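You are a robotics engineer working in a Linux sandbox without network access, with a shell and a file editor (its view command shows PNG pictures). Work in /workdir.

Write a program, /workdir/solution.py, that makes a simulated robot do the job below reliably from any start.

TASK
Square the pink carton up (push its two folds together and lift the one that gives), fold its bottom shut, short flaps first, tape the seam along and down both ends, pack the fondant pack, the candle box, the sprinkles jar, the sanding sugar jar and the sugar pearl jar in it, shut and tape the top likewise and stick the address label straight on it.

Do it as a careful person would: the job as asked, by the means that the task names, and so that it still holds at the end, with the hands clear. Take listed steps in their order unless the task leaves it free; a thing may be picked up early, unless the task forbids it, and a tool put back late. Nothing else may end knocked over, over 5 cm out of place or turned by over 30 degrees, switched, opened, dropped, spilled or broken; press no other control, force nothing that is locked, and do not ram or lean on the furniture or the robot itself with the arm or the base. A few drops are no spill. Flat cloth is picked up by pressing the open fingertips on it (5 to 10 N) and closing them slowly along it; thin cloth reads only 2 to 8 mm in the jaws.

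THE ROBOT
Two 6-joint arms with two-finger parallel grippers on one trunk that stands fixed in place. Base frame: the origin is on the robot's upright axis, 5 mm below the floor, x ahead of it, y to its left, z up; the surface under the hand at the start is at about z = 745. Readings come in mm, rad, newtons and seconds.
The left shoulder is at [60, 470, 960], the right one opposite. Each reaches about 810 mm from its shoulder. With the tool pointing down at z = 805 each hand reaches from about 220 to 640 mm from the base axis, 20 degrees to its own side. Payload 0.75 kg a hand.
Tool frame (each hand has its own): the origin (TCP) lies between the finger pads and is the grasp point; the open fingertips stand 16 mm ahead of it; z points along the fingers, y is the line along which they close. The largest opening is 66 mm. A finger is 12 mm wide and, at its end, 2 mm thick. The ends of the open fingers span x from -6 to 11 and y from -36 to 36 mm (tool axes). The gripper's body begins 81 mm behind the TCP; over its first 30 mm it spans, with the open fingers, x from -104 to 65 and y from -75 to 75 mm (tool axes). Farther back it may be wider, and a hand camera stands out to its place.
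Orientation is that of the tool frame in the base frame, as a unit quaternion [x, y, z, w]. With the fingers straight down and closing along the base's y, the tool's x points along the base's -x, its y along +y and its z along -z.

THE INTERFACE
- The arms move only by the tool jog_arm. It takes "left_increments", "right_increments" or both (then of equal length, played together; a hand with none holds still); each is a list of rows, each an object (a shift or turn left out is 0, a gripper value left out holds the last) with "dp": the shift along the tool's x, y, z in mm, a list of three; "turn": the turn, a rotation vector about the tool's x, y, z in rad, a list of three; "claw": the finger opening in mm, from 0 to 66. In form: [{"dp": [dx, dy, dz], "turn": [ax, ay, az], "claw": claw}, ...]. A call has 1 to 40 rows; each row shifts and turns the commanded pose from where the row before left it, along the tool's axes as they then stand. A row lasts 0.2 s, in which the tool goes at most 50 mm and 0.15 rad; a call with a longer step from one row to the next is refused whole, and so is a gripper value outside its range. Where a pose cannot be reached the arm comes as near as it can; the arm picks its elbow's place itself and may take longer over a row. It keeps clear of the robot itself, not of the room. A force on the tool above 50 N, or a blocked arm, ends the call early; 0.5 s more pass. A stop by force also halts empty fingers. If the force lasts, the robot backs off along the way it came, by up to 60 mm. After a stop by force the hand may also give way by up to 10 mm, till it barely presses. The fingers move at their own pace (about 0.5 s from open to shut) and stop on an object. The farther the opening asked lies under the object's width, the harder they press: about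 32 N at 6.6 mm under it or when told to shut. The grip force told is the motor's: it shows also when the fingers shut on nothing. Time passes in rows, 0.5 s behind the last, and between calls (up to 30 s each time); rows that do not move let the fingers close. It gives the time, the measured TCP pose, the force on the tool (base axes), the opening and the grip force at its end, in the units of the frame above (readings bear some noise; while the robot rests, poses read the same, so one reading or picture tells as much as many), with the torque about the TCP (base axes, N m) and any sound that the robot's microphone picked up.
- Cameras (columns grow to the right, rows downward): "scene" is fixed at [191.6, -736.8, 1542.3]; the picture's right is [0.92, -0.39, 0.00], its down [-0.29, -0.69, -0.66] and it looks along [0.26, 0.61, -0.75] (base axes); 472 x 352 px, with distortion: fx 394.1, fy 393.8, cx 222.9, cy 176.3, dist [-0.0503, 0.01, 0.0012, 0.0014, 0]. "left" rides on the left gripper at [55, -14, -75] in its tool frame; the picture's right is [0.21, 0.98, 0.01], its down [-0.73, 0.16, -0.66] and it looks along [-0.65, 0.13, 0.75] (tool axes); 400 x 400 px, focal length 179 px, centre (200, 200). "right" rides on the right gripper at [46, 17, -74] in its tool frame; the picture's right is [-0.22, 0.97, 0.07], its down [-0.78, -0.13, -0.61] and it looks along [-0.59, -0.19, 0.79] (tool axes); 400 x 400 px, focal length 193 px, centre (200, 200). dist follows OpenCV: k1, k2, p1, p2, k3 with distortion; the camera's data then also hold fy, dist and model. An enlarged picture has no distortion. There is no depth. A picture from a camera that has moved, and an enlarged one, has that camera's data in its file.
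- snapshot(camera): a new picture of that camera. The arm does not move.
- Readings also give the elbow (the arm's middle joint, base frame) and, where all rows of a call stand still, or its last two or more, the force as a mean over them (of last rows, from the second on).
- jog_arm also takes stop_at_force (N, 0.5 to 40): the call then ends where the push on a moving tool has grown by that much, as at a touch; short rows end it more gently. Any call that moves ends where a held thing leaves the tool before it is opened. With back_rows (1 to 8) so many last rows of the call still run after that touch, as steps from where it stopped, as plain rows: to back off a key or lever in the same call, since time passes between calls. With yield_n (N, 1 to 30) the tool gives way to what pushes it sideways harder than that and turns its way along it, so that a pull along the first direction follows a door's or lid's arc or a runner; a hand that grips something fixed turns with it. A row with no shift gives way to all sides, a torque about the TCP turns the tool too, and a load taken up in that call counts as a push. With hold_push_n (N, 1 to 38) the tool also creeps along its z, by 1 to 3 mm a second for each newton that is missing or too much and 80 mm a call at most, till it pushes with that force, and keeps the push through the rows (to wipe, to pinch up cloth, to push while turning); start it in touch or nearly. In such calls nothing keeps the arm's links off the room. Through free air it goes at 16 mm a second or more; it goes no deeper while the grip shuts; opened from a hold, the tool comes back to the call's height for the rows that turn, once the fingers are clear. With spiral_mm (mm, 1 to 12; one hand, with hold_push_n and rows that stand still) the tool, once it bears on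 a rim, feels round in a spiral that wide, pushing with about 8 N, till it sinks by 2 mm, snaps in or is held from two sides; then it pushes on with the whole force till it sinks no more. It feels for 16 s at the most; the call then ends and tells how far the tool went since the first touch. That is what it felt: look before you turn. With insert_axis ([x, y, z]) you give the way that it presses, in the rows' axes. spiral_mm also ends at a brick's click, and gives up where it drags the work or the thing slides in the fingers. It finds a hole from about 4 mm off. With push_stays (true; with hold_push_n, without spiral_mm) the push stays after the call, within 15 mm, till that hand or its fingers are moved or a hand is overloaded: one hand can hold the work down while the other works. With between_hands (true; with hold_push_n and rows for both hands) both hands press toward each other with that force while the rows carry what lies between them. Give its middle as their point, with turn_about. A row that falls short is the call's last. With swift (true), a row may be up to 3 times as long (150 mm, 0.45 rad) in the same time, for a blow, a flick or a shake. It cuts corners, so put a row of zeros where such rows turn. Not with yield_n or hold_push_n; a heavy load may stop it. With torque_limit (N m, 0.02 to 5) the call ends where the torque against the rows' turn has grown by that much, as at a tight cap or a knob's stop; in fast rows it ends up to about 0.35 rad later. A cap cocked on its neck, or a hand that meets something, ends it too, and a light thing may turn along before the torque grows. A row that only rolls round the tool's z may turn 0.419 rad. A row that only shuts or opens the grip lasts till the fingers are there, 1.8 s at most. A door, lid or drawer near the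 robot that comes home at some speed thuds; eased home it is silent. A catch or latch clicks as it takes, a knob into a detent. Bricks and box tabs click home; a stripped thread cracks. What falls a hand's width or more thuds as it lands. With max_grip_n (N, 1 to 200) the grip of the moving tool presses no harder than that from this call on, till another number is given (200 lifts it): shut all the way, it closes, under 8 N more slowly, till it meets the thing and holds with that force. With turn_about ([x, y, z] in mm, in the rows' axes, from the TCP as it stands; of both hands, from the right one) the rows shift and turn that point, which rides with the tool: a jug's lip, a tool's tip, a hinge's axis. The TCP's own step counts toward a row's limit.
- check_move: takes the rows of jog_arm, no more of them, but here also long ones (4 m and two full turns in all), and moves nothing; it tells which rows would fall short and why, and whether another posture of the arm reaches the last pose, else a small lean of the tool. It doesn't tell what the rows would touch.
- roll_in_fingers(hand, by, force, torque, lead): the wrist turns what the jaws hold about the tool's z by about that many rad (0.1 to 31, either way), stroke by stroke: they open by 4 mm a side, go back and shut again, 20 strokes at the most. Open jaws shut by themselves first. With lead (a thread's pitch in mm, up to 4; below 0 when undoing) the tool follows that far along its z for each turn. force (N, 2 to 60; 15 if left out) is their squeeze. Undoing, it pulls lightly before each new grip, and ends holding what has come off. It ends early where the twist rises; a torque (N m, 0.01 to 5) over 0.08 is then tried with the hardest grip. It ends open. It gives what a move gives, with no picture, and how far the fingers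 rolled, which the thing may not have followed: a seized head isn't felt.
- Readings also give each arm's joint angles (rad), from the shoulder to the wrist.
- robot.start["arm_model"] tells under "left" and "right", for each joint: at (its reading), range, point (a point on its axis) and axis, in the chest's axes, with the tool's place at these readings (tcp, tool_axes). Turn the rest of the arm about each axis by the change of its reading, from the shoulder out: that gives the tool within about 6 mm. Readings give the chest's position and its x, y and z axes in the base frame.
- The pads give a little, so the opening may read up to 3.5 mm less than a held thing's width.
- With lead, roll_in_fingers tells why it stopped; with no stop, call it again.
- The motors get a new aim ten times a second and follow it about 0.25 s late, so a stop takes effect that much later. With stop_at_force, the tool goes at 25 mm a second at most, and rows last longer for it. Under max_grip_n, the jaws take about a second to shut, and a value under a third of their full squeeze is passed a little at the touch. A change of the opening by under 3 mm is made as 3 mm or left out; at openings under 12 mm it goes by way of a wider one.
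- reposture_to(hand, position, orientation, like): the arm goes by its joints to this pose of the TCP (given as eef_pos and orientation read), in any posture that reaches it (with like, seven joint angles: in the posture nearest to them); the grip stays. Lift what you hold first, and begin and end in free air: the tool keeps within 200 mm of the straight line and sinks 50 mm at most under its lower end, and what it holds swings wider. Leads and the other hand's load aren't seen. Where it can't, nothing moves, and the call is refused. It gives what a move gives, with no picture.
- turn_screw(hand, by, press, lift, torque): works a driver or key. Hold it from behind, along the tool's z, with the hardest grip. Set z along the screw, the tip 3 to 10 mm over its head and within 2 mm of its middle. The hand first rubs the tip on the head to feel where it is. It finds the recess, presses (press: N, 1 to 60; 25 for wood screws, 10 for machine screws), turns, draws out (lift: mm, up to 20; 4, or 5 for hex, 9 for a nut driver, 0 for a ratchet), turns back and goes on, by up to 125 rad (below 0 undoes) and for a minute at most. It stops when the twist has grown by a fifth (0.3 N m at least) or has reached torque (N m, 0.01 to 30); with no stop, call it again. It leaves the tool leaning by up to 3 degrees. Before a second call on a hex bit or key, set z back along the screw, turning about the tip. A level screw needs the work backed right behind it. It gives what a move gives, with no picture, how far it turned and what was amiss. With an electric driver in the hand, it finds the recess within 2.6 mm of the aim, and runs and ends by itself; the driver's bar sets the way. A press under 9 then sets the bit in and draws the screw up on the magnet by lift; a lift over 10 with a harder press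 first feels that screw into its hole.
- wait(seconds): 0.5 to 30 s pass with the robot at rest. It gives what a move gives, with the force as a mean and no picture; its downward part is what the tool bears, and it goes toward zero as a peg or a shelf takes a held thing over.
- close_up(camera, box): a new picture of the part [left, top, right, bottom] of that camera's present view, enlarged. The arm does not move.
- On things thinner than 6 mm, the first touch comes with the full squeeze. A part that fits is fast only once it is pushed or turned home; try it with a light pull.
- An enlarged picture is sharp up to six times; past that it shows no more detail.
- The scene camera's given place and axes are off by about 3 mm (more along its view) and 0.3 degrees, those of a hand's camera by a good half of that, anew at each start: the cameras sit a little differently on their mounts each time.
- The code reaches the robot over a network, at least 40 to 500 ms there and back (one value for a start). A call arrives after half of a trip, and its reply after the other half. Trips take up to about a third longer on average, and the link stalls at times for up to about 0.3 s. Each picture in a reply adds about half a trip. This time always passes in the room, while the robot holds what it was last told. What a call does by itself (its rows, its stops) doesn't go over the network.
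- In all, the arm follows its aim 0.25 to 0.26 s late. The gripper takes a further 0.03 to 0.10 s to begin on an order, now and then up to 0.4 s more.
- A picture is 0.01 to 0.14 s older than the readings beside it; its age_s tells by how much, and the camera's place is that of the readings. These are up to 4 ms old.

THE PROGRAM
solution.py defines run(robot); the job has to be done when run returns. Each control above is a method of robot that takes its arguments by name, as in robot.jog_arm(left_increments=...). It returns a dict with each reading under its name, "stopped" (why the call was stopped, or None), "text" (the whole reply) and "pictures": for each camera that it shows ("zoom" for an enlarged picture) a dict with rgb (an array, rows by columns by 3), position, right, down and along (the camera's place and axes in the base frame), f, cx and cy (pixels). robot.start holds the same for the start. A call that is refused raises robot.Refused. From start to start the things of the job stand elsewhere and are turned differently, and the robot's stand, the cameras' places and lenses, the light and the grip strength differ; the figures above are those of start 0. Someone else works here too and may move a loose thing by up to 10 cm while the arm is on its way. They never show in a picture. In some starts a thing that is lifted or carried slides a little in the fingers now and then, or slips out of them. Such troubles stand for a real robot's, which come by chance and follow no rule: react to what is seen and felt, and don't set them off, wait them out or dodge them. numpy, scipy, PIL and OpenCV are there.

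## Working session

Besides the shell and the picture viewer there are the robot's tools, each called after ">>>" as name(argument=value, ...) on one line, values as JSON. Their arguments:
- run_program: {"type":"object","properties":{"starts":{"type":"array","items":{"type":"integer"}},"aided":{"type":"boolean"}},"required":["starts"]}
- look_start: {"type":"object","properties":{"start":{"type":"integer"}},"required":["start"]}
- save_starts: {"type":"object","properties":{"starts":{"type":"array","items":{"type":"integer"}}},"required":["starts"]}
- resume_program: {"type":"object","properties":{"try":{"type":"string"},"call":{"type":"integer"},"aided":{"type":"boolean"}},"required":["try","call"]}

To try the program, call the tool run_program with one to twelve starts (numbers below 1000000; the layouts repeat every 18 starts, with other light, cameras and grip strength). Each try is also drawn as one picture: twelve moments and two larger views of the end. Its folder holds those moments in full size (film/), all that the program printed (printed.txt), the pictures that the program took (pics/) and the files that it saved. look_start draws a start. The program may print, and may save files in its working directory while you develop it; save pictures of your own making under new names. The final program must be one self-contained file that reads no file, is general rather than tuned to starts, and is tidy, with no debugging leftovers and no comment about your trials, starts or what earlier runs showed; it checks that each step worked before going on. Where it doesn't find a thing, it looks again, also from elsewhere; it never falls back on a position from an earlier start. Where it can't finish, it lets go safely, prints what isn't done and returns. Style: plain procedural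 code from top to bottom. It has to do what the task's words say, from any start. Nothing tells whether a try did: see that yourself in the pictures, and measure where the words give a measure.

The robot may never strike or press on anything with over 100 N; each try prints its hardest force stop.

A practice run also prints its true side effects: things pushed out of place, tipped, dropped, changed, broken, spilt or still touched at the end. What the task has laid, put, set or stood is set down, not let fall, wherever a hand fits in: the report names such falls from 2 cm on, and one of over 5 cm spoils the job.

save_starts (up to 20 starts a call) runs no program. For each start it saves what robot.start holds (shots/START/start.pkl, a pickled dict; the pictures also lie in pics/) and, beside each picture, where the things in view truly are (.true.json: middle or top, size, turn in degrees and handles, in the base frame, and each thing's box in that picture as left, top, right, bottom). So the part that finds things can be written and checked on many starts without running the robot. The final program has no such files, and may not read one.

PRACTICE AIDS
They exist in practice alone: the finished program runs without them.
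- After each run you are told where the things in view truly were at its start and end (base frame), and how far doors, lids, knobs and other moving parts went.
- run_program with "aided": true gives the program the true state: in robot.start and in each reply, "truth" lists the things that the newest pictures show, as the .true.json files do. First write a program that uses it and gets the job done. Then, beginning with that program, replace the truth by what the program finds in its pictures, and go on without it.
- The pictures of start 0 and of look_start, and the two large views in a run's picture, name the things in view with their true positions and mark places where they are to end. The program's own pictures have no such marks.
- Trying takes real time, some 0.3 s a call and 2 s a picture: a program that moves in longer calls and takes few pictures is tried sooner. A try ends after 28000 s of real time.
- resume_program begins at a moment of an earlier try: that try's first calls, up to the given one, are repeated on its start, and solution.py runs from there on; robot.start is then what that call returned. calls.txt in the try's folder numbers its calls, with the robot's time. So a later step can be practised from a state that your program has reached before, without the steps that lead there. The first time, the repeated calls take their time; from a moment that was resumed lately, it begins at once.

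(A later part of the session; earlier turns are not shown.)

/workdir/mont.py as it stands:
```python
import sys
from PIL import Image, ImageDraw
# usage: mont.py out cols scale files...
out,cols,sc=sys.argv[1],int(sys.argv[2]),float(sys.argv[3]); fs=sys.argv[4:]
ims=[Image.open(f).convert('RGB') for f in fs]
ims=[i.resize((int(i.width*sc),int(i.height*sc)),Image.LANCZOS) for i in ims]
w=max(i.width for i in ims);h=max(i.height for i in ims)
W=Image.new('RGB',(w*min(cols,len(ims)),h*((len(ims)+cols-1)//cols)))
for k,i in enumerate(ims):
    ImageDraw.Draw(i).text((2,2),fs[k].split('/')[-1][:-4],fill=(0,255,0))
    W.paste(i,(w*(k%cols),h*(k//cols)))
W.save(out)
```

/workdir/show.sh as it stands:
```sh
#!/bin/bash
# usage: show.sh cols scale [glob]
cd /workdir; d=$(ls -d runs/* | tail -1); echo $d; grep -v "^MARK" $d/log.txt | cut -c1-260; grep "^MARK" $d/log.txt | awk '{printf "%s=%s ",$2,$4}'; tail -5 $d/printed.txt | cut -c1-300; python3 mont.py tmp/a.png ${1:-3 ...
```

>>> resume_program(try="039_start6", call=124, aided=true)

```text
start 6: the program ran to its end; ended at 250 s after 23 calls; force stops 0; side effects: order carton back bottom is still touched; order gun is still touched; picture: runs/041_start6/film.png
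truly, at the start (base frame, mm): pink carton middle [432.0, -75.0, 740.0], turned -91.0 degrees; fondant pack middle [306.0, 216.0, 754.0], turned 5.0 degrees; pink carton inside top [387.0, -74.0, 817.0], turned -91.0 degrees; candle box middle [445.0, 245.0, 751.0], turned 86.0 degrees; sprinkles jar middle [333.0, 128.0, 772.0], turned -109.0 degrees; sanding sugar jar middle [458.0, 92.0, 772.0], turned 113.0 degrees; sugar pearl jar middle [368.0, 320.0, 772.0], turned 46.0 degrees; address label middle [582.0, 206.0, 813.0], turned -80.0 degrees; pink carton left bottom flap middle [348.0, -38.0, 747.0], turned to 0.0 degrees (shut 90.0, open 0.0); pink carton front bottom flap middle [343.0, -73.0, 740.0], turned to 0.0 degrees (shut 90.0, open 0.0); pink carton back bottom flap middle [339.0, -223.0, 749.0], turned to 0.0 degrees (shut 90.0, open 0.0); pink carton left wall middle [433.0, -40.0, 747.0], turned to 2.0 degrees (shut 90.0, open 0.0); pink carton back wall middle [428.0, -225.0, 749.0], turned to 178.0 degrees (shut 90.0, open 0.0); pink carton left top flap middle [518.0, -42.0, 747.0], turned to 0.0 degrees (shut 90.0, open 0.0); pink carton front top flap middle [521.0, -78.0, 740.0], turned to 0.0 degrees (shut 90.0, open 0.0); label feeder middle [608.0, 210.0, 776.0], turned -80.0 degrees
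truly, at the end (base frame, mm): pink carton middle [366.0, -105.0, 865.0], turned -16.0 degrees; fondant pack middle [306.0, 216.0, 754.0], turned 5.0 degrees; pink carton inside top [387.0, -31.0, 909.0], turned -16.0 degrees; candle box middle [445.0, 245.0, 751.0], turned 86.0 degrees; sprinkles jar middle [292.0, 340.0, 772.0], turned -108.0 degrees; sanding sugar jar middle [462.0, 351.0, 772.0], turned 113.0 degrees; sugar pearl jar middle [368.0, 320.0, 772.0], turned 46.0 degrees; address label middle [582.0, 206.0, 813.0], turned -80.0 degrees; pink carton back bottom flap middle [403.0, 5.0, 915.0], turned to 90.3 degrees (shut 90.0, open 0.0); pink carton back wall middle [414.0, 41.0, 864.0], turned to 92.6 degrees (shut 90.0, open 0.0); blue tape gun middle [175.0, 39.0, 1023.0], turned 4.0 degrees; pink carton left bottom flap middle [318.0, -13.0, 911.0], turned to 90.0 degrees (shut 90.0, open 0.0); pink carton right bottom flap middle [461.0, -50.0, 911.0], turned to 90.0 degrees (shut 90.0, open 0.0); pink carton front bottom flap middle [376.0, -68.0, 915.0], turned to 90.3 degrees (shut 90.0, open 0.0); pink carton left wall middle [282.0, -1.0, 864.0], turned to 87.4 degrees (shut 90.0, open 0.0); pink carton back top flap middle [415.0, 47.0, 776.0], turned to -10.5 degrees (shut 90.0, open 0.0)
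truly, parts that move: pink carton left bottom flap turns from 90 (shut) to 0 (open) degrees: 0 at the start, 0 to 90 on the way, 90 at the end; pink carton front bottom flap turns from 90 (shut) to 0 (open) degrees: 0 at the start, 0 to 90.3 on the way, 90.3 at the end; pink carton back bottom flap turns from 90 (shut) to 0 (open) degrees: 0 at the start, 0 to 90.3 on the way, 90.3 at the end; pink carton left wall turns from 90 (shut) to 0 (open) degrees: 2 at the start, 2 to 87.4 on the way, 87.4 at the end; pink carton back wall turns from 90 (shut) to 0 (open) degrees: 178 at the start, 92.5 to 178 on the way, 92.6 at the end; pink carton left top flap turns from 90 (shut) to 0 (open) degrees: 0 at the start, -0.1 to 0 on the way, -0.1 at the end; pink carton front top flap turns from 90 (shut) to 0 (open) degrees: 0 at the start, 0 to 0 on the way, 0 at the end; pink carton right bottom flap turns from 90 (shut) to 0 (open) degrees: 90 at the start, 90 to 90 on the way, 90 at the end
```

```bash
cd /workdir && ./show.sh 4 0.85 | sed 's/lbf.*carton/carton/; s/inside.*//'
```

```text
runs/041_start6
  [125] heard: rip
[125]  t=219.2 | r p[ 514  -46 1112] e[ 0  4 -4] F[12  7 -6] M[1 1 2] w21.8
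[126]  TRUE bbf=90 fbf=90 lbf=90 rbf=90 btf=-2 ltf=-0 bw=92 lw=87 rw=87 
   roller [86.2  4.9 17.2] in hand [-174.2  -32.3  -50.4] [  1.4 -13.7  -0.7]
  [127] heard: rip
[127]  t=221.1 | r p[ 498  -46 1112] e[ 3 -1  4] F[8 4 4] M[1 2 1] w21.8
[130]  TRUE bbf=90 fbf=90 carton:[365 -90 865] y-17 t90 
   roller [66.1  1.7 17.1] in hand [-172.1  -37.   -53.5] [  3.5 -14.2   1.1]
  [131] heard: rip
[131]  t=230.1 | l p[410  51 928] e[-1  7 -1] F[-7  8 22] M[ 2  9 -3] w62.4 | r p[ 494  -43 1111] e[0 3 3] F[6 3 3] M[-1  5  0] w21.7
  [132] heard: rip, rip, rip
[132]  t=234.8 | r p[ 306    6 1113] e[2 2 2] F[5 5 2] M[2 0 1] w21.7
[133]  TRUE bbf=90 fbf=90 carton:[ 363 -104  865] y-16 t90 
   roller [-97.2  -7.3  16.5] in hand [-169.9  -36.1  -57.8] [  0.9 -14.7   1.3]
  [134] heard: rip
[134]  t=238.6 | r p[ 182   37 1075] e[1 0 5] F[1 0 0] M[2 3 1] w21.7
[135]  TRUE bbf=90 fbf=90 carton:[ 363 -104  865] y-16 t90 
   roller [-103.4   -8.9   17. ] in hand [-172.8  -30.   -57.9] [  0.9 -13.9   1.1]
  [136] heard: rip
[136]  t=241.4 | r p[ 141   49 1043] e[-2  2 14] F[-3  0  6] M[-3 -3 -2] w21.7
[137]  TRUE bbf=90 fbf=90 carton:[ 366 -105  865] y-16 t90 
   roller [-95.3  -4.6  15.4] in hand [-189.8  -19.1  -64.7] [ -1.3 -16.    0.6]
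  [138] heard: rip
[138]  t=243.3 | r p[163  47 996] e[20  0 12] F[-1  0  9] M[ -5 -13  -1] w25.8
[139]  TRUE bbf=90 fbf=90 carton:[ 366 -105  865] y-16 t90 
   roller [-61.4  18.6  16. ] in hand [-185.3   23.5  -34.7] [ -0.7  -7.2 -14.1]
[140]  t=245.2 | r p[ 182   39 1024] e[16 -2 19] F[-2 -2  2] M[ -1 -14  -1] w25.8
[141]  TRUE bbf=90 fbf=90 carton:[ 366 -105  865] y-16 t90 
   roller [-55.2  19.9  16. ] in hand [-184.9   23.3  -32.6] [ -0.7  -6.6 -14.4]
[142]  t=246.8 | r p[ 204   36 1045] e[20  0 25] F[-3 -1  2] M[ -3 -12  -2] w25.8
[143]  TRUE bbf=90 fbf=90 carton:[ 366 -105  865] y-16 t90 
   roller [-48.3  25.1  16.9] in hand [-183.5   22.4  -32.2] [ -0.5  -6.8 -14.3]
[144]  t=248.3 | r p[ 229   27 1066] e[19 -3 34] F[-3 -2  7] M[ -5 -14  -4] w25.8
[145]  TRUE bbf=90 fbf=90 carton:[ 366 -105  865] y-16 t90 
   roller [-42.5  26.7  18.3] in hand [-181.9   21.8  -33.2] [ -0.5  -7.2 -14.5]
  [146] heard: snap
[147]  TRUE bbf=90 fbf=90 carton:[ 366 -105  865] y-16 t90 
top=127 anchor=131 c133=133 c135=135 c137=137 c139=139 c141=141 c143=143 c145=145 cut=147 
```

View /workdir/tmp/a.png

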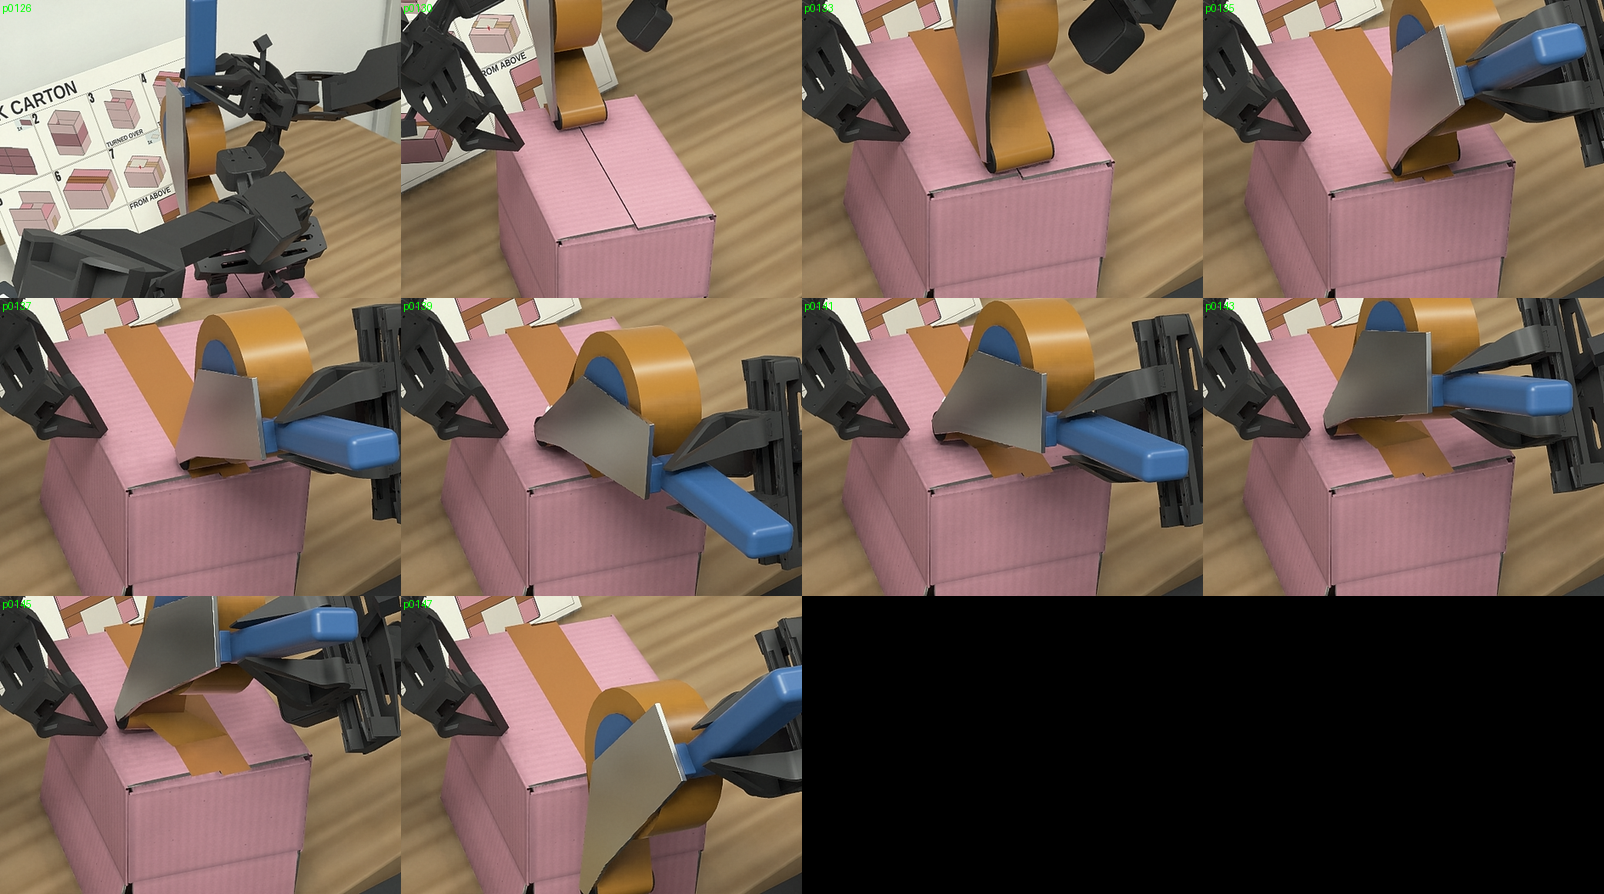

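```bash
cd /workdir; cat src/base.py; cat src/dev.py; cat tmp/exp.py; cat mk.sh show.sh
```

```text
import re

import cv2
import numpy as np
from scipy.optimize import least_squares
from scipy.spatial.transform import Rotation

HANDS = ("left", "right")
SIDE = {"left": 1.0, "right": -1.0}
UP = np.array([0.0, 0.0, 1.0])
TIP = 16.0              # the fingertips stand this far ahead of the TCP

S = {}                  # what is known so far: the robot, its last reading, the commanded poses, the things


class Failed(Exception):
    """A step did not work and could not be put right."""


# ---------------------------------------------------------------- geometry

def vec(*v):
    return np.array(v, float)


def unit(v):
    return np.asarray(v, float) / np.linalg.norm(v)


def heading(deg):
    return vec(np.cos(np.radians(deg)), np.sin(np.radians(deg)), 0)


def bearing(v):
    return np.degrees(np.arctan2(v[1], v[0]))


def wrap(deg, period=360.0):
    return (deg + period / 2) % period - period / 2


def spin(axis, deg):
    return Rotation.from_rotvec(unit(axis) * np.radians(deg)).as_matrix()


def rotvec(R):
    return Rotation.from_matrix(R).as_rotvec()


def rotmat(v):
    return Rotation.from_rotvec(v).as_matrix()


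def aim(z, y=None, x=None):
    """Tool axes with the fingers along z, and the tool's y or x as near as can be to the one given."""
    z = unit(z)
    y = unit(np.cross(z, x)) if y is None else unit(y - z * np.dot(y, z))
    return np.column_stack([np.cross(y, z), y, z])


# ---------------------------------------------------------------- the arms

UPPER_ARM, FOREARM, HAND = 305.85, 300.0, 199.7
ELBOW_SET = np.arctan2(59.55, 300.0)
LOW = vec(-3.054, -1.815, 0.035, -3.054, -1.832, -3.054)
HIGH = vec(3.054, 1.221, 3.106, 3.054, 2.199, 3.054)
STIFFNESS = vec(50, 230, 230, 65, 45, 10)       # of the joints, N m for each radian
FRICTION = vec(4, 12, 12, 4, 3, 8) / 1000       # so many radians a joint stays behind its motor's aim
SAG = vec(15, 30, 35, 60, 60, 60) / 1000        # and at most so many it gives way under the weight
STATE = ("aim", "lead", "push", "sense")
MIRROR = np.diag([1.0, -1.0, 1.0])
TOOL_AT_ZERO = np.array([[0.0, 0, 1], [0, 1, 0], [-1, 0, 0]])


def about(i, rad):
    c, s = np.cos(rad), np.sin(rad)
    R = np.eye(3)
    j, k = (i + 1) % 3, (i + 2) % 3
    R[j, j], R[j, k], R[k, j], R[k, k] = c, -s, s, c
    return R


def arm_points(hand, q):
    """Elbow, wrist, TCP and tool axes at the six joint angles q."""
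    R = about(2, q[0]) @ about(1, q[1])
    elbow = vec(60, -470, 960) + R @ vec(59.55, 0, 300)
    R = R @ about(1, q[2] - np.pi / 2)
    wrist = elbow + FOREARM * R[:, 0]
    R = R @ about(0, q[3]) @ about(1, q[4]) @ about(0, q[5])
    M = MIRROR if hand == "left" else np.eye(3)
    return M @ elbow, M @ wrist, M @ (wrist + HAND * R[:, 0]), M @ R @ TOOL_AT_ZERO @ M


def joints_for(hand, p, R, near):
    """The joint angles nearest to `near` for a pose, whatever their range; None beyond the arm's length."""
    if hand == "left":
        p, R = MIRROR @ p, MIRROR @ R @ MIRROR
    w = p - HAND * R[:, 2] - vec(60, -470, 960)
    out, far = np.hypot(w[0], w[1]), np.linalg.norm(w)
    if not 120 < far < UPPER_ARM + FOREARM - 1:
        return None
    lift = np.arccos((UPPER_ARM ** 2 + far ** 2 - FOREARM ** 2) / (2 * UPPER_ARM * far))
    bend = np.arccos((far ** 2 - UPPER_ARM ** 2 - FOREARM ** 2) / (2 * UPPER_ARM * FOREARM))
    q = [np.arctan2(w[1], w[0]), np.arctan2(out, w[2]) - lift - ELBOW_SET, bend + ELBOW_SET]
    W = (about(2, q[0]) @ about(1, q[1] + q[2] - np.pi / 2)).T @ R @ TOOL_AT_ZERO.T
    ways = []
    for s in (1, -1):
        way = vec(*q, np.arctan2(s * W[1, 0], -s * W[2, 0]), s * np.arccos(np.clip(W[0, 0], -1, 1)),
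                  np.arctan2(s * W[0, 1], s * W[0, 2]))
        ways.append(near + wrap(way - near, 2 * np.pi))
    return min(ways, key=lambda way: np.abs(way - near).sum())


def joint_room(q):
    return -1.0 if q is None else min((q - LOW).min(), (HIGH - q).min())


def jacobian(hand, q):
    """Metres and radians at the TCP for each radian of each joint."""
    p, R = arm_points(hand, q)[2:]
    columns = []
    for nudge in 1e-5 * np.eye(6):
        p1, R1 = arm_points(hand, q + nudge)[2:]
        columns.append(np.r_[(p1 - p) / 1000, rotvec(R1 @ R.T)] / 1e-5)
    return np.column_stack(columns)


def read_pose(hand):
    r = S["reading"]
    return np.array(r[hand + "_eef_pos"], float), Rotation.from_quat(r[hand + "_orientation"]).as_matrix()


def joints(hand):
    """The true joint angles: those read, put right by the offsets found in the calibration."""
    q = np.delete(np.array(S["reading"][hand + "_joint angles"], float), 2)
    finer = joints_for(hand, *read_pose(hand), q)
    return (q if finer is None or np.abs(finer - q).max() > 0.03 else finer) + S["offset"][hand]


def pose(hand):
    return arm_points(hand, joints(hand))[2:]


def force(hand):
    return np.array(S["reading"][hand + "_wrist_force"], float)


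def moment(hand):
    return np.array(S["reading"][hand + "_moment"], float)


def opening(hand):
    return S["reading"][hand + "_gripper_width"]


def aimed(hand):
    return arm_points(hand, S["aim"][hand])[2:]


def way(p=None, R=None, claw=None, push=None, q=None):
    """A way point: reached along a line, or with all joints turning evenly if they are given.

    `push` is the force that the hand is to press with there, with or without a torque about the TCP."""
    return dict(p=p, R=R, claw=claw, push=None if push is None else np.r_[push, 0, 0, 0][:6], q=q)


def leg(hand, q0, point, speed, turn, rows=None):
    """The joint angles from q0 to a way point, one row apart."""
    p0, R0 = arm_points(hand, q0)[2:]
    if point["q"] is not None:
        change = point["q"] - q0
        rates = [jacobian(hand, q0 + t * change) @ change for t in np.linspace(0, 1, 5)]
        need = max(max(np.linalg.norm(r[:3]) * 5000 / speed, np.linalg.norm(r[3:]) / turn) for r in rates)
        rows = rows or int(max(need, np.abs(change).max() / 0.2)) + 1
        return [q0 + change * k / rows for k in range(1, rows + 1)]
    shift = np.zeros(3) if point["p"] is None else point["p"] - p0
    twist = np.zeros(3) if point["R"] is None else rotvec(R0.T @ point["R"])
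    rows = rows or int(max(np.linalg.norm(shift) * 5 / speed, np.linalg.norm(twist) / turn)) + 1
    out = [q0]
    for k in range(1, rows + 1):
        out.append(joints_for(hand, p0 + shift * k / rows, R0 @ rotmat(twist * k / rows), out[-1]))
        if joint_room(out[-1]) < 0:
            raise Failed(f"the {hand} arm does not reach {np.round(p0 + shift * k / rows)}")
    return out[1:]


def ordered(hand, q, lead):
    """The pose to command so that the motors aim `lead` beyond the true joint angles q."""
    return arm_points(hand, np.clip(q + lead - S["offset"][hand], LOW + 0.01, HIGH - 0.01))[2:]


def state_of(hand):
    return np.array([S[key][hand] for key in STATE])


def plan_rows(paths, speed, turn):
    """For each hand its rows, the hands in time with each other.

    A row holds the joint angles, the motors' lead, the part of it that is a push, the way that each joint last
    turned (its friction acts against that), and the opening."""
    plan = {hand: [(state_of(hand), None)] for hand in paths}
    for i in range(max(len(path) for path in paths.values())):
        points = {hand: path[min(i, len(path) - 1)] for hand, path in paths.items()}
        rows = max(len(leg(hand, plan[hand][-1][0][0], point, speed, turn)) for hand, point in points.items())
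        for hand, point in points.items():
            q0, _, push0, sense = plan[hand][-1][0]
            steps = leg(hand, q0, point, speed, turn, rows)
            push1 = 0 if point["push"] is None else jacobian(hand, steps[-1]).T @ point["push"] / STIFFNESS
            for k, (before, q) in enumerate(zip([q0] + steps, steps)):
                sense = np.clip(sense + (q - before) / 0.003, -1, 1)
                push = push0 + (push1 - push0) * (k + 1) / rows
                plan[hand].append((np.array([q, S["trim"][hand] + FRICTION * sense + push, push, sense]), point["claw"]))
    return {hand: rows[1:] for hand, rows in plan.items()}


def short_rows(plan):
    """The same plan, with rows that are too long for the robot split up."""
    fine, last = {hand: [] for hand in plan}, {hand: state_of(hand) for hand in plan}
    for rows in zip(*plan.values()):
        parts = 1
        for hand, (state, _) in zip(plan, rows):
            (p0, R0), (p1, R1) = ordered(hand, *last[hand][:2]), ordered(hand, *state[:2])
            parts = max(parts, 1 + int(max(np.linalg.norm(p1 - p0) / 45, np.linalg.norm(rotvec(R0.T @ R1)) / 0.135,
                                           np.abs(state[0] - last[hand][0]).max() / 0.25)))
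        for hand, (state, claw) in zip(plan, rows):
            fine[hand] += [(last[hand] + (state - last[hand]) * (k + 1) / parts, claw) for k in range(parts)]
            last[hand] = state
    return fine


def play(plan, options):
    """Send planned rows to the robot. Gives why they were stopped, or None, and the commanded poses on the way."""
    orders, passed = {}, {}
    for hand, rows in plan.items():
        passed[hand] = [S["command"][hand]] + [ordered(hand, *state[:2]) for state, _ in rows]
        orders[hand + "_increments"] = [
            {"dp": (R0.T @ (p1 - p0)).tolist(), "turn": rotvec(R0.T @ R1).tolist(),
             **({} if claw is None else {"claw": float(claw)})}
            for (p0, R0), (p1, R1), (_, claw) in zip(passed[hand], passed[hand][1:], rows)]
    S["reading"] = S["robot"].jog_arm(**orders, **options)
    return S["reading"]["stopped"] or ("out of reach" if "out of reach" in S["reading"]["text"] else None), passed


def move(left=None, right=None, speed=150, turn=0.12, loose=True, **options):
    """Take the hands through way points. Gives why the move was stopped, or None.

    With `loose`, the move goes on when something that lay between the fingers leaves them."""
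    paths = {hand: [path] if isinstance(path, dict) else path for hand, path in zip(HANDS, (left, right)) if path}
    plan, restarts = plan_rows(paths, speed, turn), 0
    while any(plan.values()):
        plan = short_rows(plan)
        part = {hand: rows[:40] for hand, rows in plan.items()}
        stopped, passed = play(part, options)
        if stopped and loose and "left the tool" in stopped and restarts < 12:
            restarts += 1
            row = re.search(r"row (\d+)", stopped)
            count = len(next(iter(plan.values())))
            done = min(int(row[1]) if row else 40, 40, count - 1)
            plan = {hand: plan.get(hand, [(state_of(hand), None)] * count)[done:] for hand in HANDS}
            for hand in HANDS:
                take_stock(hand)
        elif stopped:
            for hand in part if "row's line" in stopped else HANDS:
                take_stock(hand, passed[hand] if "row's line" in stopped else None)
            return stopped
        else:
            for hand, rows in part.items():
                S["command"][hand] = passed[hand][-1]
                for key, value in zip(STATE, rows[-1][0]):
                    S[key][hand] = value
            plan = {hand: rows[40:] for hand, rows in plan.items()}
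    return None


def travel(left=None, right=None, speed=200, turn=0.12):
    """Move through free air, and learn from where the hands come to rest how much the joints sag there."""
    stopped = move(left, right, speed, turn)
    if stopped:
        raise Failed("a hand was stopped on its way: " + stopped)
    for hand, path in zip(HANDS, (left, right)):
        if path:
            short = S["aim"][hand] - joints(hand)
            S["trim"][hand] = np.clip(S["trim"][hand] + 0.8 * short, -SAG, SAG)
            S["aim"][hand], S["lead"][hand] = joints(hand), S["lead"][hand] + short


def take_stock(hand, line=None):
    """Note where a stop has left the commanded pose: on the rows' line as far as the tool got, or else at the tool."""
    p, R = read_pose(hand)
    places = [] if line else [(p, R)]
    for (p0, R0), (p1, R1) in zip(line, line[1:]) if line else []:
        t = np.clip(np.dot(p - p0, p1 - p0) / max(np.dot(p1 - p0, p1 - p0), 1e-9), 0, 1)
        places.append((p0 + t * (p1 - p0), R0 @ rotmat(t * rotvec(R0.T @ R1))))
    S["command"][hand] = min(places, key=lambda place: np.linalg.norm(place[0] - p))
    q = joints_for(hand, *S["command"][hand], joints(hand) - S["offset"][hand])
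    S["aim"][hand] = joints(hand)
    S["lead"][hand] = np.zeros(6) if q is None else q + S["offset"][hand] - joints(hand)
    S["push"][hand], S["sense"][hand] = np.zeros(6), np.zeros(6)


def posture(hand, *path):
    """Joint angles for the first way point, with the wrist so bent that it gets through the others within its range."""
    usual = joints_for(hand, path[0]["p"], path[0]["R"], vec(0, 0, 1.5, 0, 1.5, 0))
    best = (-np.inf, None)
    for q in [] if usual is None else [usual, wrap(usual * vec(1, 1, 1, 1, -1, 1) + np.pi * vec(0, 0, 0, 1, 0, 1), 2 * np.pi)]:
        steps = [q]
        try:
            for point in path:
                steps += leg(hand, steps[-1], point, 150, 0.12)
        except Failed:
            continue
        merit = min(0.1, *map(joint_room, steps)) + 0.05 * (q[4] > 0)
        best = max(best, (merit, q), key=lambda entry: entry[0])
    if best[1] is None:
        raise Failed(f"the {hand} arm does not reach {np.round(path[0]['p'])} and on from there")
    return best[1]


def onto(hand, *path):
    """A way point that takes the arm by its joints to the beginning of a path."""
    return way(q=posture(hand, *path), claw=path[0]["claw"])


def begin(robot):
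    S.update(robot=robot, reading=robot.start, command={})
    for key in STATE + ("trim", "offset"):
        S[key] = {hand: np.zeros(6) for hand in HANDS}
    for hand in HANDS:
        take_stock(hand)

# ================================================================ practice harness
import json, pickle, copy, os, time as _time
np.set_printoptions(precision=1,suppress=True,linewidth=200)
_LOG=open('log.txt','a')
def log(*a):
    print(*a,file=_LOG); _LOG.flush()
TR={}
class Dev:
    def __init__(s,robot,n=0):
        s.r=robot; s.n=n; s.start=robot.start; s.Refused=robot.Refused; s.take(robot.start); s.rec=open('rec.pkl','ab')
    def take(s,r):
        if r.get('truth'):
            for t in r['truth']: t['n']=s.n; TR[t['name'].replace('pink carton ','')]=t
    def __getattr__(s,name):
        f=getattr(s.r,name)
        def g(**k):
            r=f(**k); s.n+=1; s.take(r)
            d={a:b for a,b in r.items() if a not in('pictures',)}
            d['pics']={c:{a:b for a,b in p.items() if a!='rgb'} for c,p in r.get('pictures',{}).items()}
            for c,p in r.get('pictures',{}).items():
                cv2.imwrite(f'p{s.n:04d}.png',p['rgb'][:,:,::-1])
            pickle.dump((s.n,name,{a:b for a,b in k.items() if 'incre' not in a},d,copy.deepcopy({k:S.get(k) for k in('command','trim')+STATE})),s.rec); s.rec.flush()
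            extra=[l for l in r.get('text','').split('\n') if l and not l.startswith(('time','left_','right_','chest','left joints','right joints','stops so far'))]
            if extra and name not in('snapshot','close_up'): log(f'  [{s.n}]',' | '.join(extra)[:260])
            return r
        return g
def mark(tag):
    n=S['robot'].n
    pickle.dump((n,{k:v for k,v in S.items() if k!='robot'},TR),open(f'state_{tag}.pkl','wb'))
    log('MARK',tag,'call',n,'t',S['reading']['time'],_time.strftime('%H:%M:%S'))
def dev_begin(robot,run=None,tag=None):
    if run is None:
        begin(Dev(robot)); return
    import glob
    n,st,tr=pickle.load(open(glob.glob(f'/workdir/runs/{run:03d}_*/state_{tag}.pkl')[0],'rb'))
    TR.update(tr); S.update(st); S['robot']=Dev(robot,n)
    for k in STATE: S.setdefault(k,{h:np.zeros(6) for h in HANDS})
    if 'left_eef_pos' in robot.start: S['reading']=robot.start
def rep(tag='',hands=HANDS):
    s=f"[{S['robot'].n}] {tag} t={S['reading']['time']}"
    for h in ([hands] if isinstance(hands,str) else hands):
        s+=f" | {h[0]} p{pose(h)[0].astype(int)} e{(pose(h)[0]-aimed(h)[0]).round().astype(int)} F{force(h).astype(int)} M{(10*moment(h)).round().astype(int)} w{opening(h)}"
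    log(s)
def _proj(c,P):
    d=np.asarray(P,float)-c['position']; z=d@c['along']
    return np.array([c['cx']+c['f']*(d@c['right'])/z,c['cy']+c['f']*(d@c['down'])/z]),c['f']/z
def peek(P,half=220,tag=''):
    if 'devcam' not in S: S['devcam']={k:v for k,v in S['robot'].snapshot(camera='scene')['pictures']['scene'].items() if k!='rgb'}
    (u,v),k=_proj(S['devcam'],P); w=min(half*k,235); h=w*0.745
    u=np.clip(u,w,472-w); v=np.clip(v,h,352-h)
    S['robot'].close_up(camera='scene',box=[int(u-w),int(v-h),int(u+w),int(v+h)])
    tell(tag)
def tell(tag=''):
    n=S['robot'].n
    s=' '.join(f"{''.join(w[0] for w in k.split())}={t['now']:.0f}" for k,t in sorted(TR.items(),key=lambda e:e[0].split()[::-1]) if 'now' in t and t['n']==n)
    for k in ('pink carton','inside','blue tape gun'):
        t=TR.get(k)
        if t and t['n']==n: s+=f" {k[-6:]}:{np.array(t.get('centre',t.get('top'))).astype(int)} y{t['yaw']:.0f} t{t.get('tilt')}"
    log(f'[{n}] {tag} TRUE',s)
def dev_at(robot,run,n,tag):
    """resume at call n (a picture call, or one followed by another call) of a run"""
    import glob
    dev_begin(robot,run,tag); S['robot'].n=n
    for t in TR.values(): t['n']=min(t['n'],n-1)
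    with open(glob.glob(f'/workdir/runs/{run:03d}_*/rec.pkl')[0],'rb') as f:
        while True:
            r=pickle.load(f)
            if r[0]<=n and 'left_eef_pos' in r[3]: S['reading']=r[3]
            if r[0]==n+1: S.update(r[4]); break

OFF6={'left':np.radians([-1,.8,-.7,2.4,.7,-3.7]),'right':np.radians([-1.5,1.4,-1.5,2.7,2.9,4.7])}
def adopt(off=OFF6):
    S['offset']=off; S['aim']={h:joints_for(h,*S['command'][h],joints(h))+off[h] for h in HANDS}; S['lead']={h:np.zeros(6) for h in HANDS}; S['trim']={h:np.zeros(6) for h in HANDS}
def true_carton():
    """origin = centre of the front wall's inner face; axes a,b,n; wall angle"""
    n0=max(t['n'] for k,t in TR.items() if 'flap' in k or 'wall' in k); ts={k:t for k,t in TR.items() if t['n']==n0}
    th=next((t['now'] if k!='back wall' else 180-t['now'] for k,t in ts.items() if 'wall' in k),None)
    if th is None: th=TR['left wall']['now']
    d=vec(np.cos(np.radians(th)),0,np.sin(np.radians(th))); A=[];B=[]
    mid={'front':vec(0,0,0),'back':150*d,'left':vec(-110,0,0)+75*d,'right':vec(110,0,0)+75*d}; nn=vec(d[2],0,-d[0]); o={'front':-UP,'back':UP,'left':-nn,'right':nn}
    for k,t in ts.items():
        w=k.split()
        if w[-1]=='wall': A.append(mid[w[0]]+1.5*o[w[0]]); B.append(t['centre'])
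        if k=='pink carton': A.append(-1.5*UP); B.append(t['centre'])
        if w[-1]=='flap': A.append(mid[w[0]]+1.5*o[w[0]]+vec(0,(1 if w[1]=='top' else -1)*(47 if w[0] in HANDS else 50.5),0)); B.append(t['pivot'])
    A=np.array(A);B=np.array(B); R=Rotation.align_vectors(B-B.mean(0),A-A.mean(0))[0].as_matrix()
    return B.mean(0)-R@A.mean(0),R,th
def frame(end=-1):
    """middle of the long flaps' hinges at the upper end, seam direction (pointing right or ahead), and the direction across"""
    O,F,th=true_carton(); a=unit(F[:,0]*vec(1,1,0)); a*=np.sign(a@vec(1,-1,0))
    return O+F@vec(75*np.cos(np.radians(th)),50.5*np.sign(F[2,1]),75*np.sin(np.radians(th))),a,np.cross(UP,a)
def truth0(st):
    return {t['name'].replace('pink carton ',''):t for c in ('scene','left','right') for t in json.load(open(f'/workdir/shots/{st%18}/pics/000_{c}.true.json'))['things']}
def true_gun():
    """roller middle and gun axes in the right tool's frame"""
    g=TR['blue tape gun']; p,R=pose('right'); H=vec(*g['handles'][0]); G0=R@spin(vec(0,1,0),-10)@np.diag([-1.,1,-1])
    def f(r):
        G=rotmat(r)@G0
        return np.r_[H+G@vec(92.9,16.6,0)-g['centre'],wrap(bearing(G[:,0])-g['yaw'])*np.hypot(*G[:2,0]),np.degrees(np.arccos(G[2,2]))-g['tilt'],.5*(np.abs(G[2])@g['size']-np.diff(g['foot_top_z'])),r]
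    G=rotmat(least_squares(f,vec(.01,.01,0)).x)@G0
    return R.T@(H+G@vec(232,-33.5,0)-p),R.T@G
def gunrep(C,a,m):
    P,G=true_gun(); p,R=pose('right'); log('   roller',np.array([a,m,UP])@(p+R@P-C),'in hand',P,np.degrees(rotvec(G@np.diag([-1.,1,-1]))))
def run(robot):
    dev_begin(robot,39,'pre'); T=S['T']; robot=S['robot']
    C,a,m=S['fr']; P0,G0=S['gun']; P0=vec(-172,-34,-52); S['gun']=P0,G0
    rp=lambda:'blue tape gun' in TR and gunrep(C,a,m)
    def gun(s,z,lean,f=(0,0)):
        G=spin(m,-lean)@np.column_stack([-UP,a,-m]); R=G@G0.T; F=f[0]*a+f[1]*UP
        return way(C+s*a+z*UP-R@P0,R,push=np.r_[F,np.cross(R@P0/1000,F)])
    move(right=[gun(125,-55,-15,(-2,0)),gun(125,0,-15,(-2,2)),gun(120,24,-8,(-1,2)),gun(90,22,0,(-1,0))],speed=40); rep('','right'); peek(C+120*a+100*UP,250); rp()
    move(right=[gun(85,14,0,(-1,-6)),gun(70,14,0,(-1,-8))],speed=40); rep('','right'); mark('top')
    p,R=aimed('left'); move(left=[way(p+40*UP-20*a),way(p+60*UP-40*a+90*m)])
    R=aim(-m-UP,x=-UP); p=C+60*m+1.5*UP-16*R[:,2]
    travel(left=onto('left',way(p+50*UP+30*m,R,62),way(p,R))); peek(C,200); rp(); move(left=way(p+2*UP,push=-15*UP),speed=60); rep(); mark('anchor')
    if pose('right')[0][2]-aimed('right')[0][2]<-20: return
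    for ww in ([gun(-95,14,10,(-1,-8))],[gun(-105,14,50,(0,-3))],[gun(-122,12,55,(0,-2)),gun(-127,0,58,(0,-1)),gun(-125,-10,58,(3,0))],[gun(-125,-55,58,(4,-2))],[gun(-125,-55,48,(4,-2))],[gun(-127,-55,40,(4,-2))],[gun(-130,-55,30,(4,-2))]):
        move(right=ww,speed=50); rep('','right'); peek(C-90*a,160); rp(); mark(f'c{robot.n}')
    move(right=gun(-180,-30,40)); peek(C-90*a,160); mark('cut')
#!/bin/bash
# usage: mk.sh parts... < experiment
cd /workdir; cat > tmp/exp.py; (for p in "$@"; do cat src/$p.py; done; cat src/dev.py tmp/exp.py; cat <<'F'

_run=run
def run(robot):
    import traceback
    try: _run(robot)
    except Exception as e:
        log('EXC',repr(e)[:300],[(f.name,f.lineno) for f in traceback.extract_tb(e.__traceback__)][1:],traceback.extract_tb(e.__traceback__)[1].line[:80])
F
) > solution.py; python3 -m py_compile solution.py
#!/bin/bash
# usage: show.sh cols scale [glob]
cd /workdir; d=$(ls -d runs/* | tail -1); echo $d; grep -v "^MARK" $d/log.txt | cut -c1-260; grep "^MARK" $d/log.txt | awk '{printf "%s=%s ",$2,$4}'; tail -5 $d/printed.txt | cut -c1-300; python3 mont.py tmp/a.png ${1:-3} ${2:-1} $d/${3:-p0*.png} 2>/dev/null || python3 -c "from PIL import Image; Image.new(\"RGB\",(8,8)).save(\"tmp/a.png\")"
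```

```bash
cd /workdir; ./show.sh 4 0.8
```

```text
runs/041_start6
  [125] heard: rip
[125]  t=219.2 | r p[ 514  -46 1112] e[ 0  4 -4] F[12  7 -6] M[1 1 2] w21.8
[126]  TRUE bbf=90 fbf=90 lbf=90 rbf=90 btf=-2 ltf=-0 bw=92 lw=87 rw=87 inside:[390 -25 909] y-15 tNone pe gun:[ 527  -56 1070] y99 t91
   roller [86.2  4.9 17.2] in hand [-174.2  -32.3  -50.4] [  1.4 -13.7  -0.7]
  [127] heard: rip
[127]  t=221.1 | r p[ 498  -46 1112] e[ 3 -1  4] F[8 4 4] M[1 2 1] w21.8
[130]  TRUE bbf=90 fbf=90 lbf=90 rbf=90 btf=0 bw=93 lw=87 rw=87 carton:[365 -90 865] y-17 t90 inside:[387 -16 909] y-17 tNone pe gun:[ 507  -52 1070] y114 t91
   roller [66.1  1.7 17.1] in hand [-172.1  -37.   -53.5] [  3.5 -14.2   1.1]
  [131] heard: rip
[131]  t=230.1 | l p[410  51 928] e[-1  7 -1] F[-7  8 22] M[ 2  9 -3] w62.4 | r p[ 494  -43 1111] e[0 3 3] F[6 3 3] M[-1  5  0] w21.7
  [132] heard: rip, rip, rip
[132]  t=234.8 | r p[ 306    6 1113] e[2 2 2] F[5 5 2] M[2 0 1] w21.7
[133]  TRUE bbf=90 fbf=90 lbf=90 rbf=90 btf=-10 bw=93 lw=87 rw=87 carton:[ 363 -104  865] y-16 t90 inside:[384 -30 909] y-16 tNone pe gun:[ 326  -12 1076] y-19 t89
   roller [-97.2  -7.3  16.5] in hand [-169.9  -36.1  -57.8] [  0.9 -14.7   1.3]
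  [134] heard: rip
[134]  t=238.6 | r p[ 182   37 1075] e[1 0 5] F[1 0 0] M[2 3 1] w21.7
[135]  TRUE bbf=90 fbf=90 lbf=90 rbf=90 btf=-10 bw=93 lw=87 rw=87 carton:[ 363 -104  865] y-16 t90 inside:[384 -30 909] y-16 tNone pe gun:[ 226   12 1063] y-15 t89
   roller [-103.4   -8.9   17. ] in hand [-172.8  -30.   -57.9] [  0.9 -13.9   1.1]
  [136] heard: rip
[136]  t=241.4 | r p[ 141   49 1043] e[-2  2 14] F[-3  0  6] M[-3 -3 -2] w21.7
[137]  TRUE bbf=90 fbf=90 lbf=90 rbf=90 btf=-10 bw=93 lw=87 rw=87 carton:[ 366 -105  865] y-16 t90 inside:[387 -31 909] y-16 tNone pe gun:[ 206   19 1042] y-15 t92
   roller [-95.3  -4.6  15.4] in hand [-189.8  -19.1  -64.7] [ -1.3 -16.    0.6]
  [138] heard: rip
[138]  t=243.3 | r p[163  47 996] e[20  0 12] F[-1  0  9] M[ -5 -13  -1] w25.8
[139]  TRUE bbf=90 fbf=90 lbf=90 rbf=90 btf=-10 bw=93 lw=87 rw=87 carton:[ 366 -105  865] y-16 t90 inside:[387 -31 909] y-16 tNone pe gun:[ 215   24 1011] y-10 t97
   roller [-61.4  18.6  16. ] in hand [-185.3   23.5  -34.7] [ -0.7  -7.2 -14.1]
[140]  t=245.2 | r p[ 182   39 1024] e[16 -2 19] F[-2 -2  2] M[ -1 -14  -1] w25.8
[141]  TRUE bbf=90 fbf=90 lbf=90 rbf=90 btf=-10 bw=93 lw=87 rw=87 carton:[ 366 -105  865] y-16 t90 inside:[387 -31 909] y-16 tNone pe gun:[ 234   17 1029] y-9 t99
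   roller [-55.2  19.9  16. ] in hand [-184.9   23.3  -32.6] [ -0.7  -6.6 -14.4]
[142]  t=246.8 | r p[ 204   36 1045] e[20  0 25] F[-3 -1  2] M[ -3 -12  -2] w25.8
[143]  TRUE bbf=90 fbf=90 lbf=90 rbf=90 btf=-10 bw=93 lw=87 rw=87 carton:[ 366 -105  865] y-16 t90 inside:[387 -31 909] y-16 tNone pe gun:[ 256   14 1043] y-7 t100
   roller [-48.3  25.1  16.9] in hand [-183.5   22.4  -32.2] [ -0.5  -6.8 -14.3]
[144]  t=248.3 | r p[ 229   27 1066] e[19 -3 34] F[-3 -2  7] M[ -5 -14  -4] w25.8
[145]  TRUE bbf=90 fbf=90 lbf=90 rbf=90 btf=-10 bw=93 lw=87 rw=87 carton:[ 366 -105  865] y-16 t90 inside:[387 -31 909] y-16 tNone pe gun:[ 278    6 1056] y-5 t102
   roller [-42.5  26.7  18.3] in hand [-181.9   21.8  -33.2] [ -0.5  -7.2 -14.5]
  [146] heard: snap
[147]  TRUE bbf=90 fbf=90 lbf=90 rbf=90 btf=-10 bw=93 lw=87 rw=87 carton:[ 366 -105  865] y-16 t90 inside:[387 -31 909] y-16 tNone pe gun:[ 175   39 1023] y4 t98
top=127 anchor=131 c133=133 c135=135 c137=137 c139=139 c141=141 c143=143 c145=145 cut=147 
```

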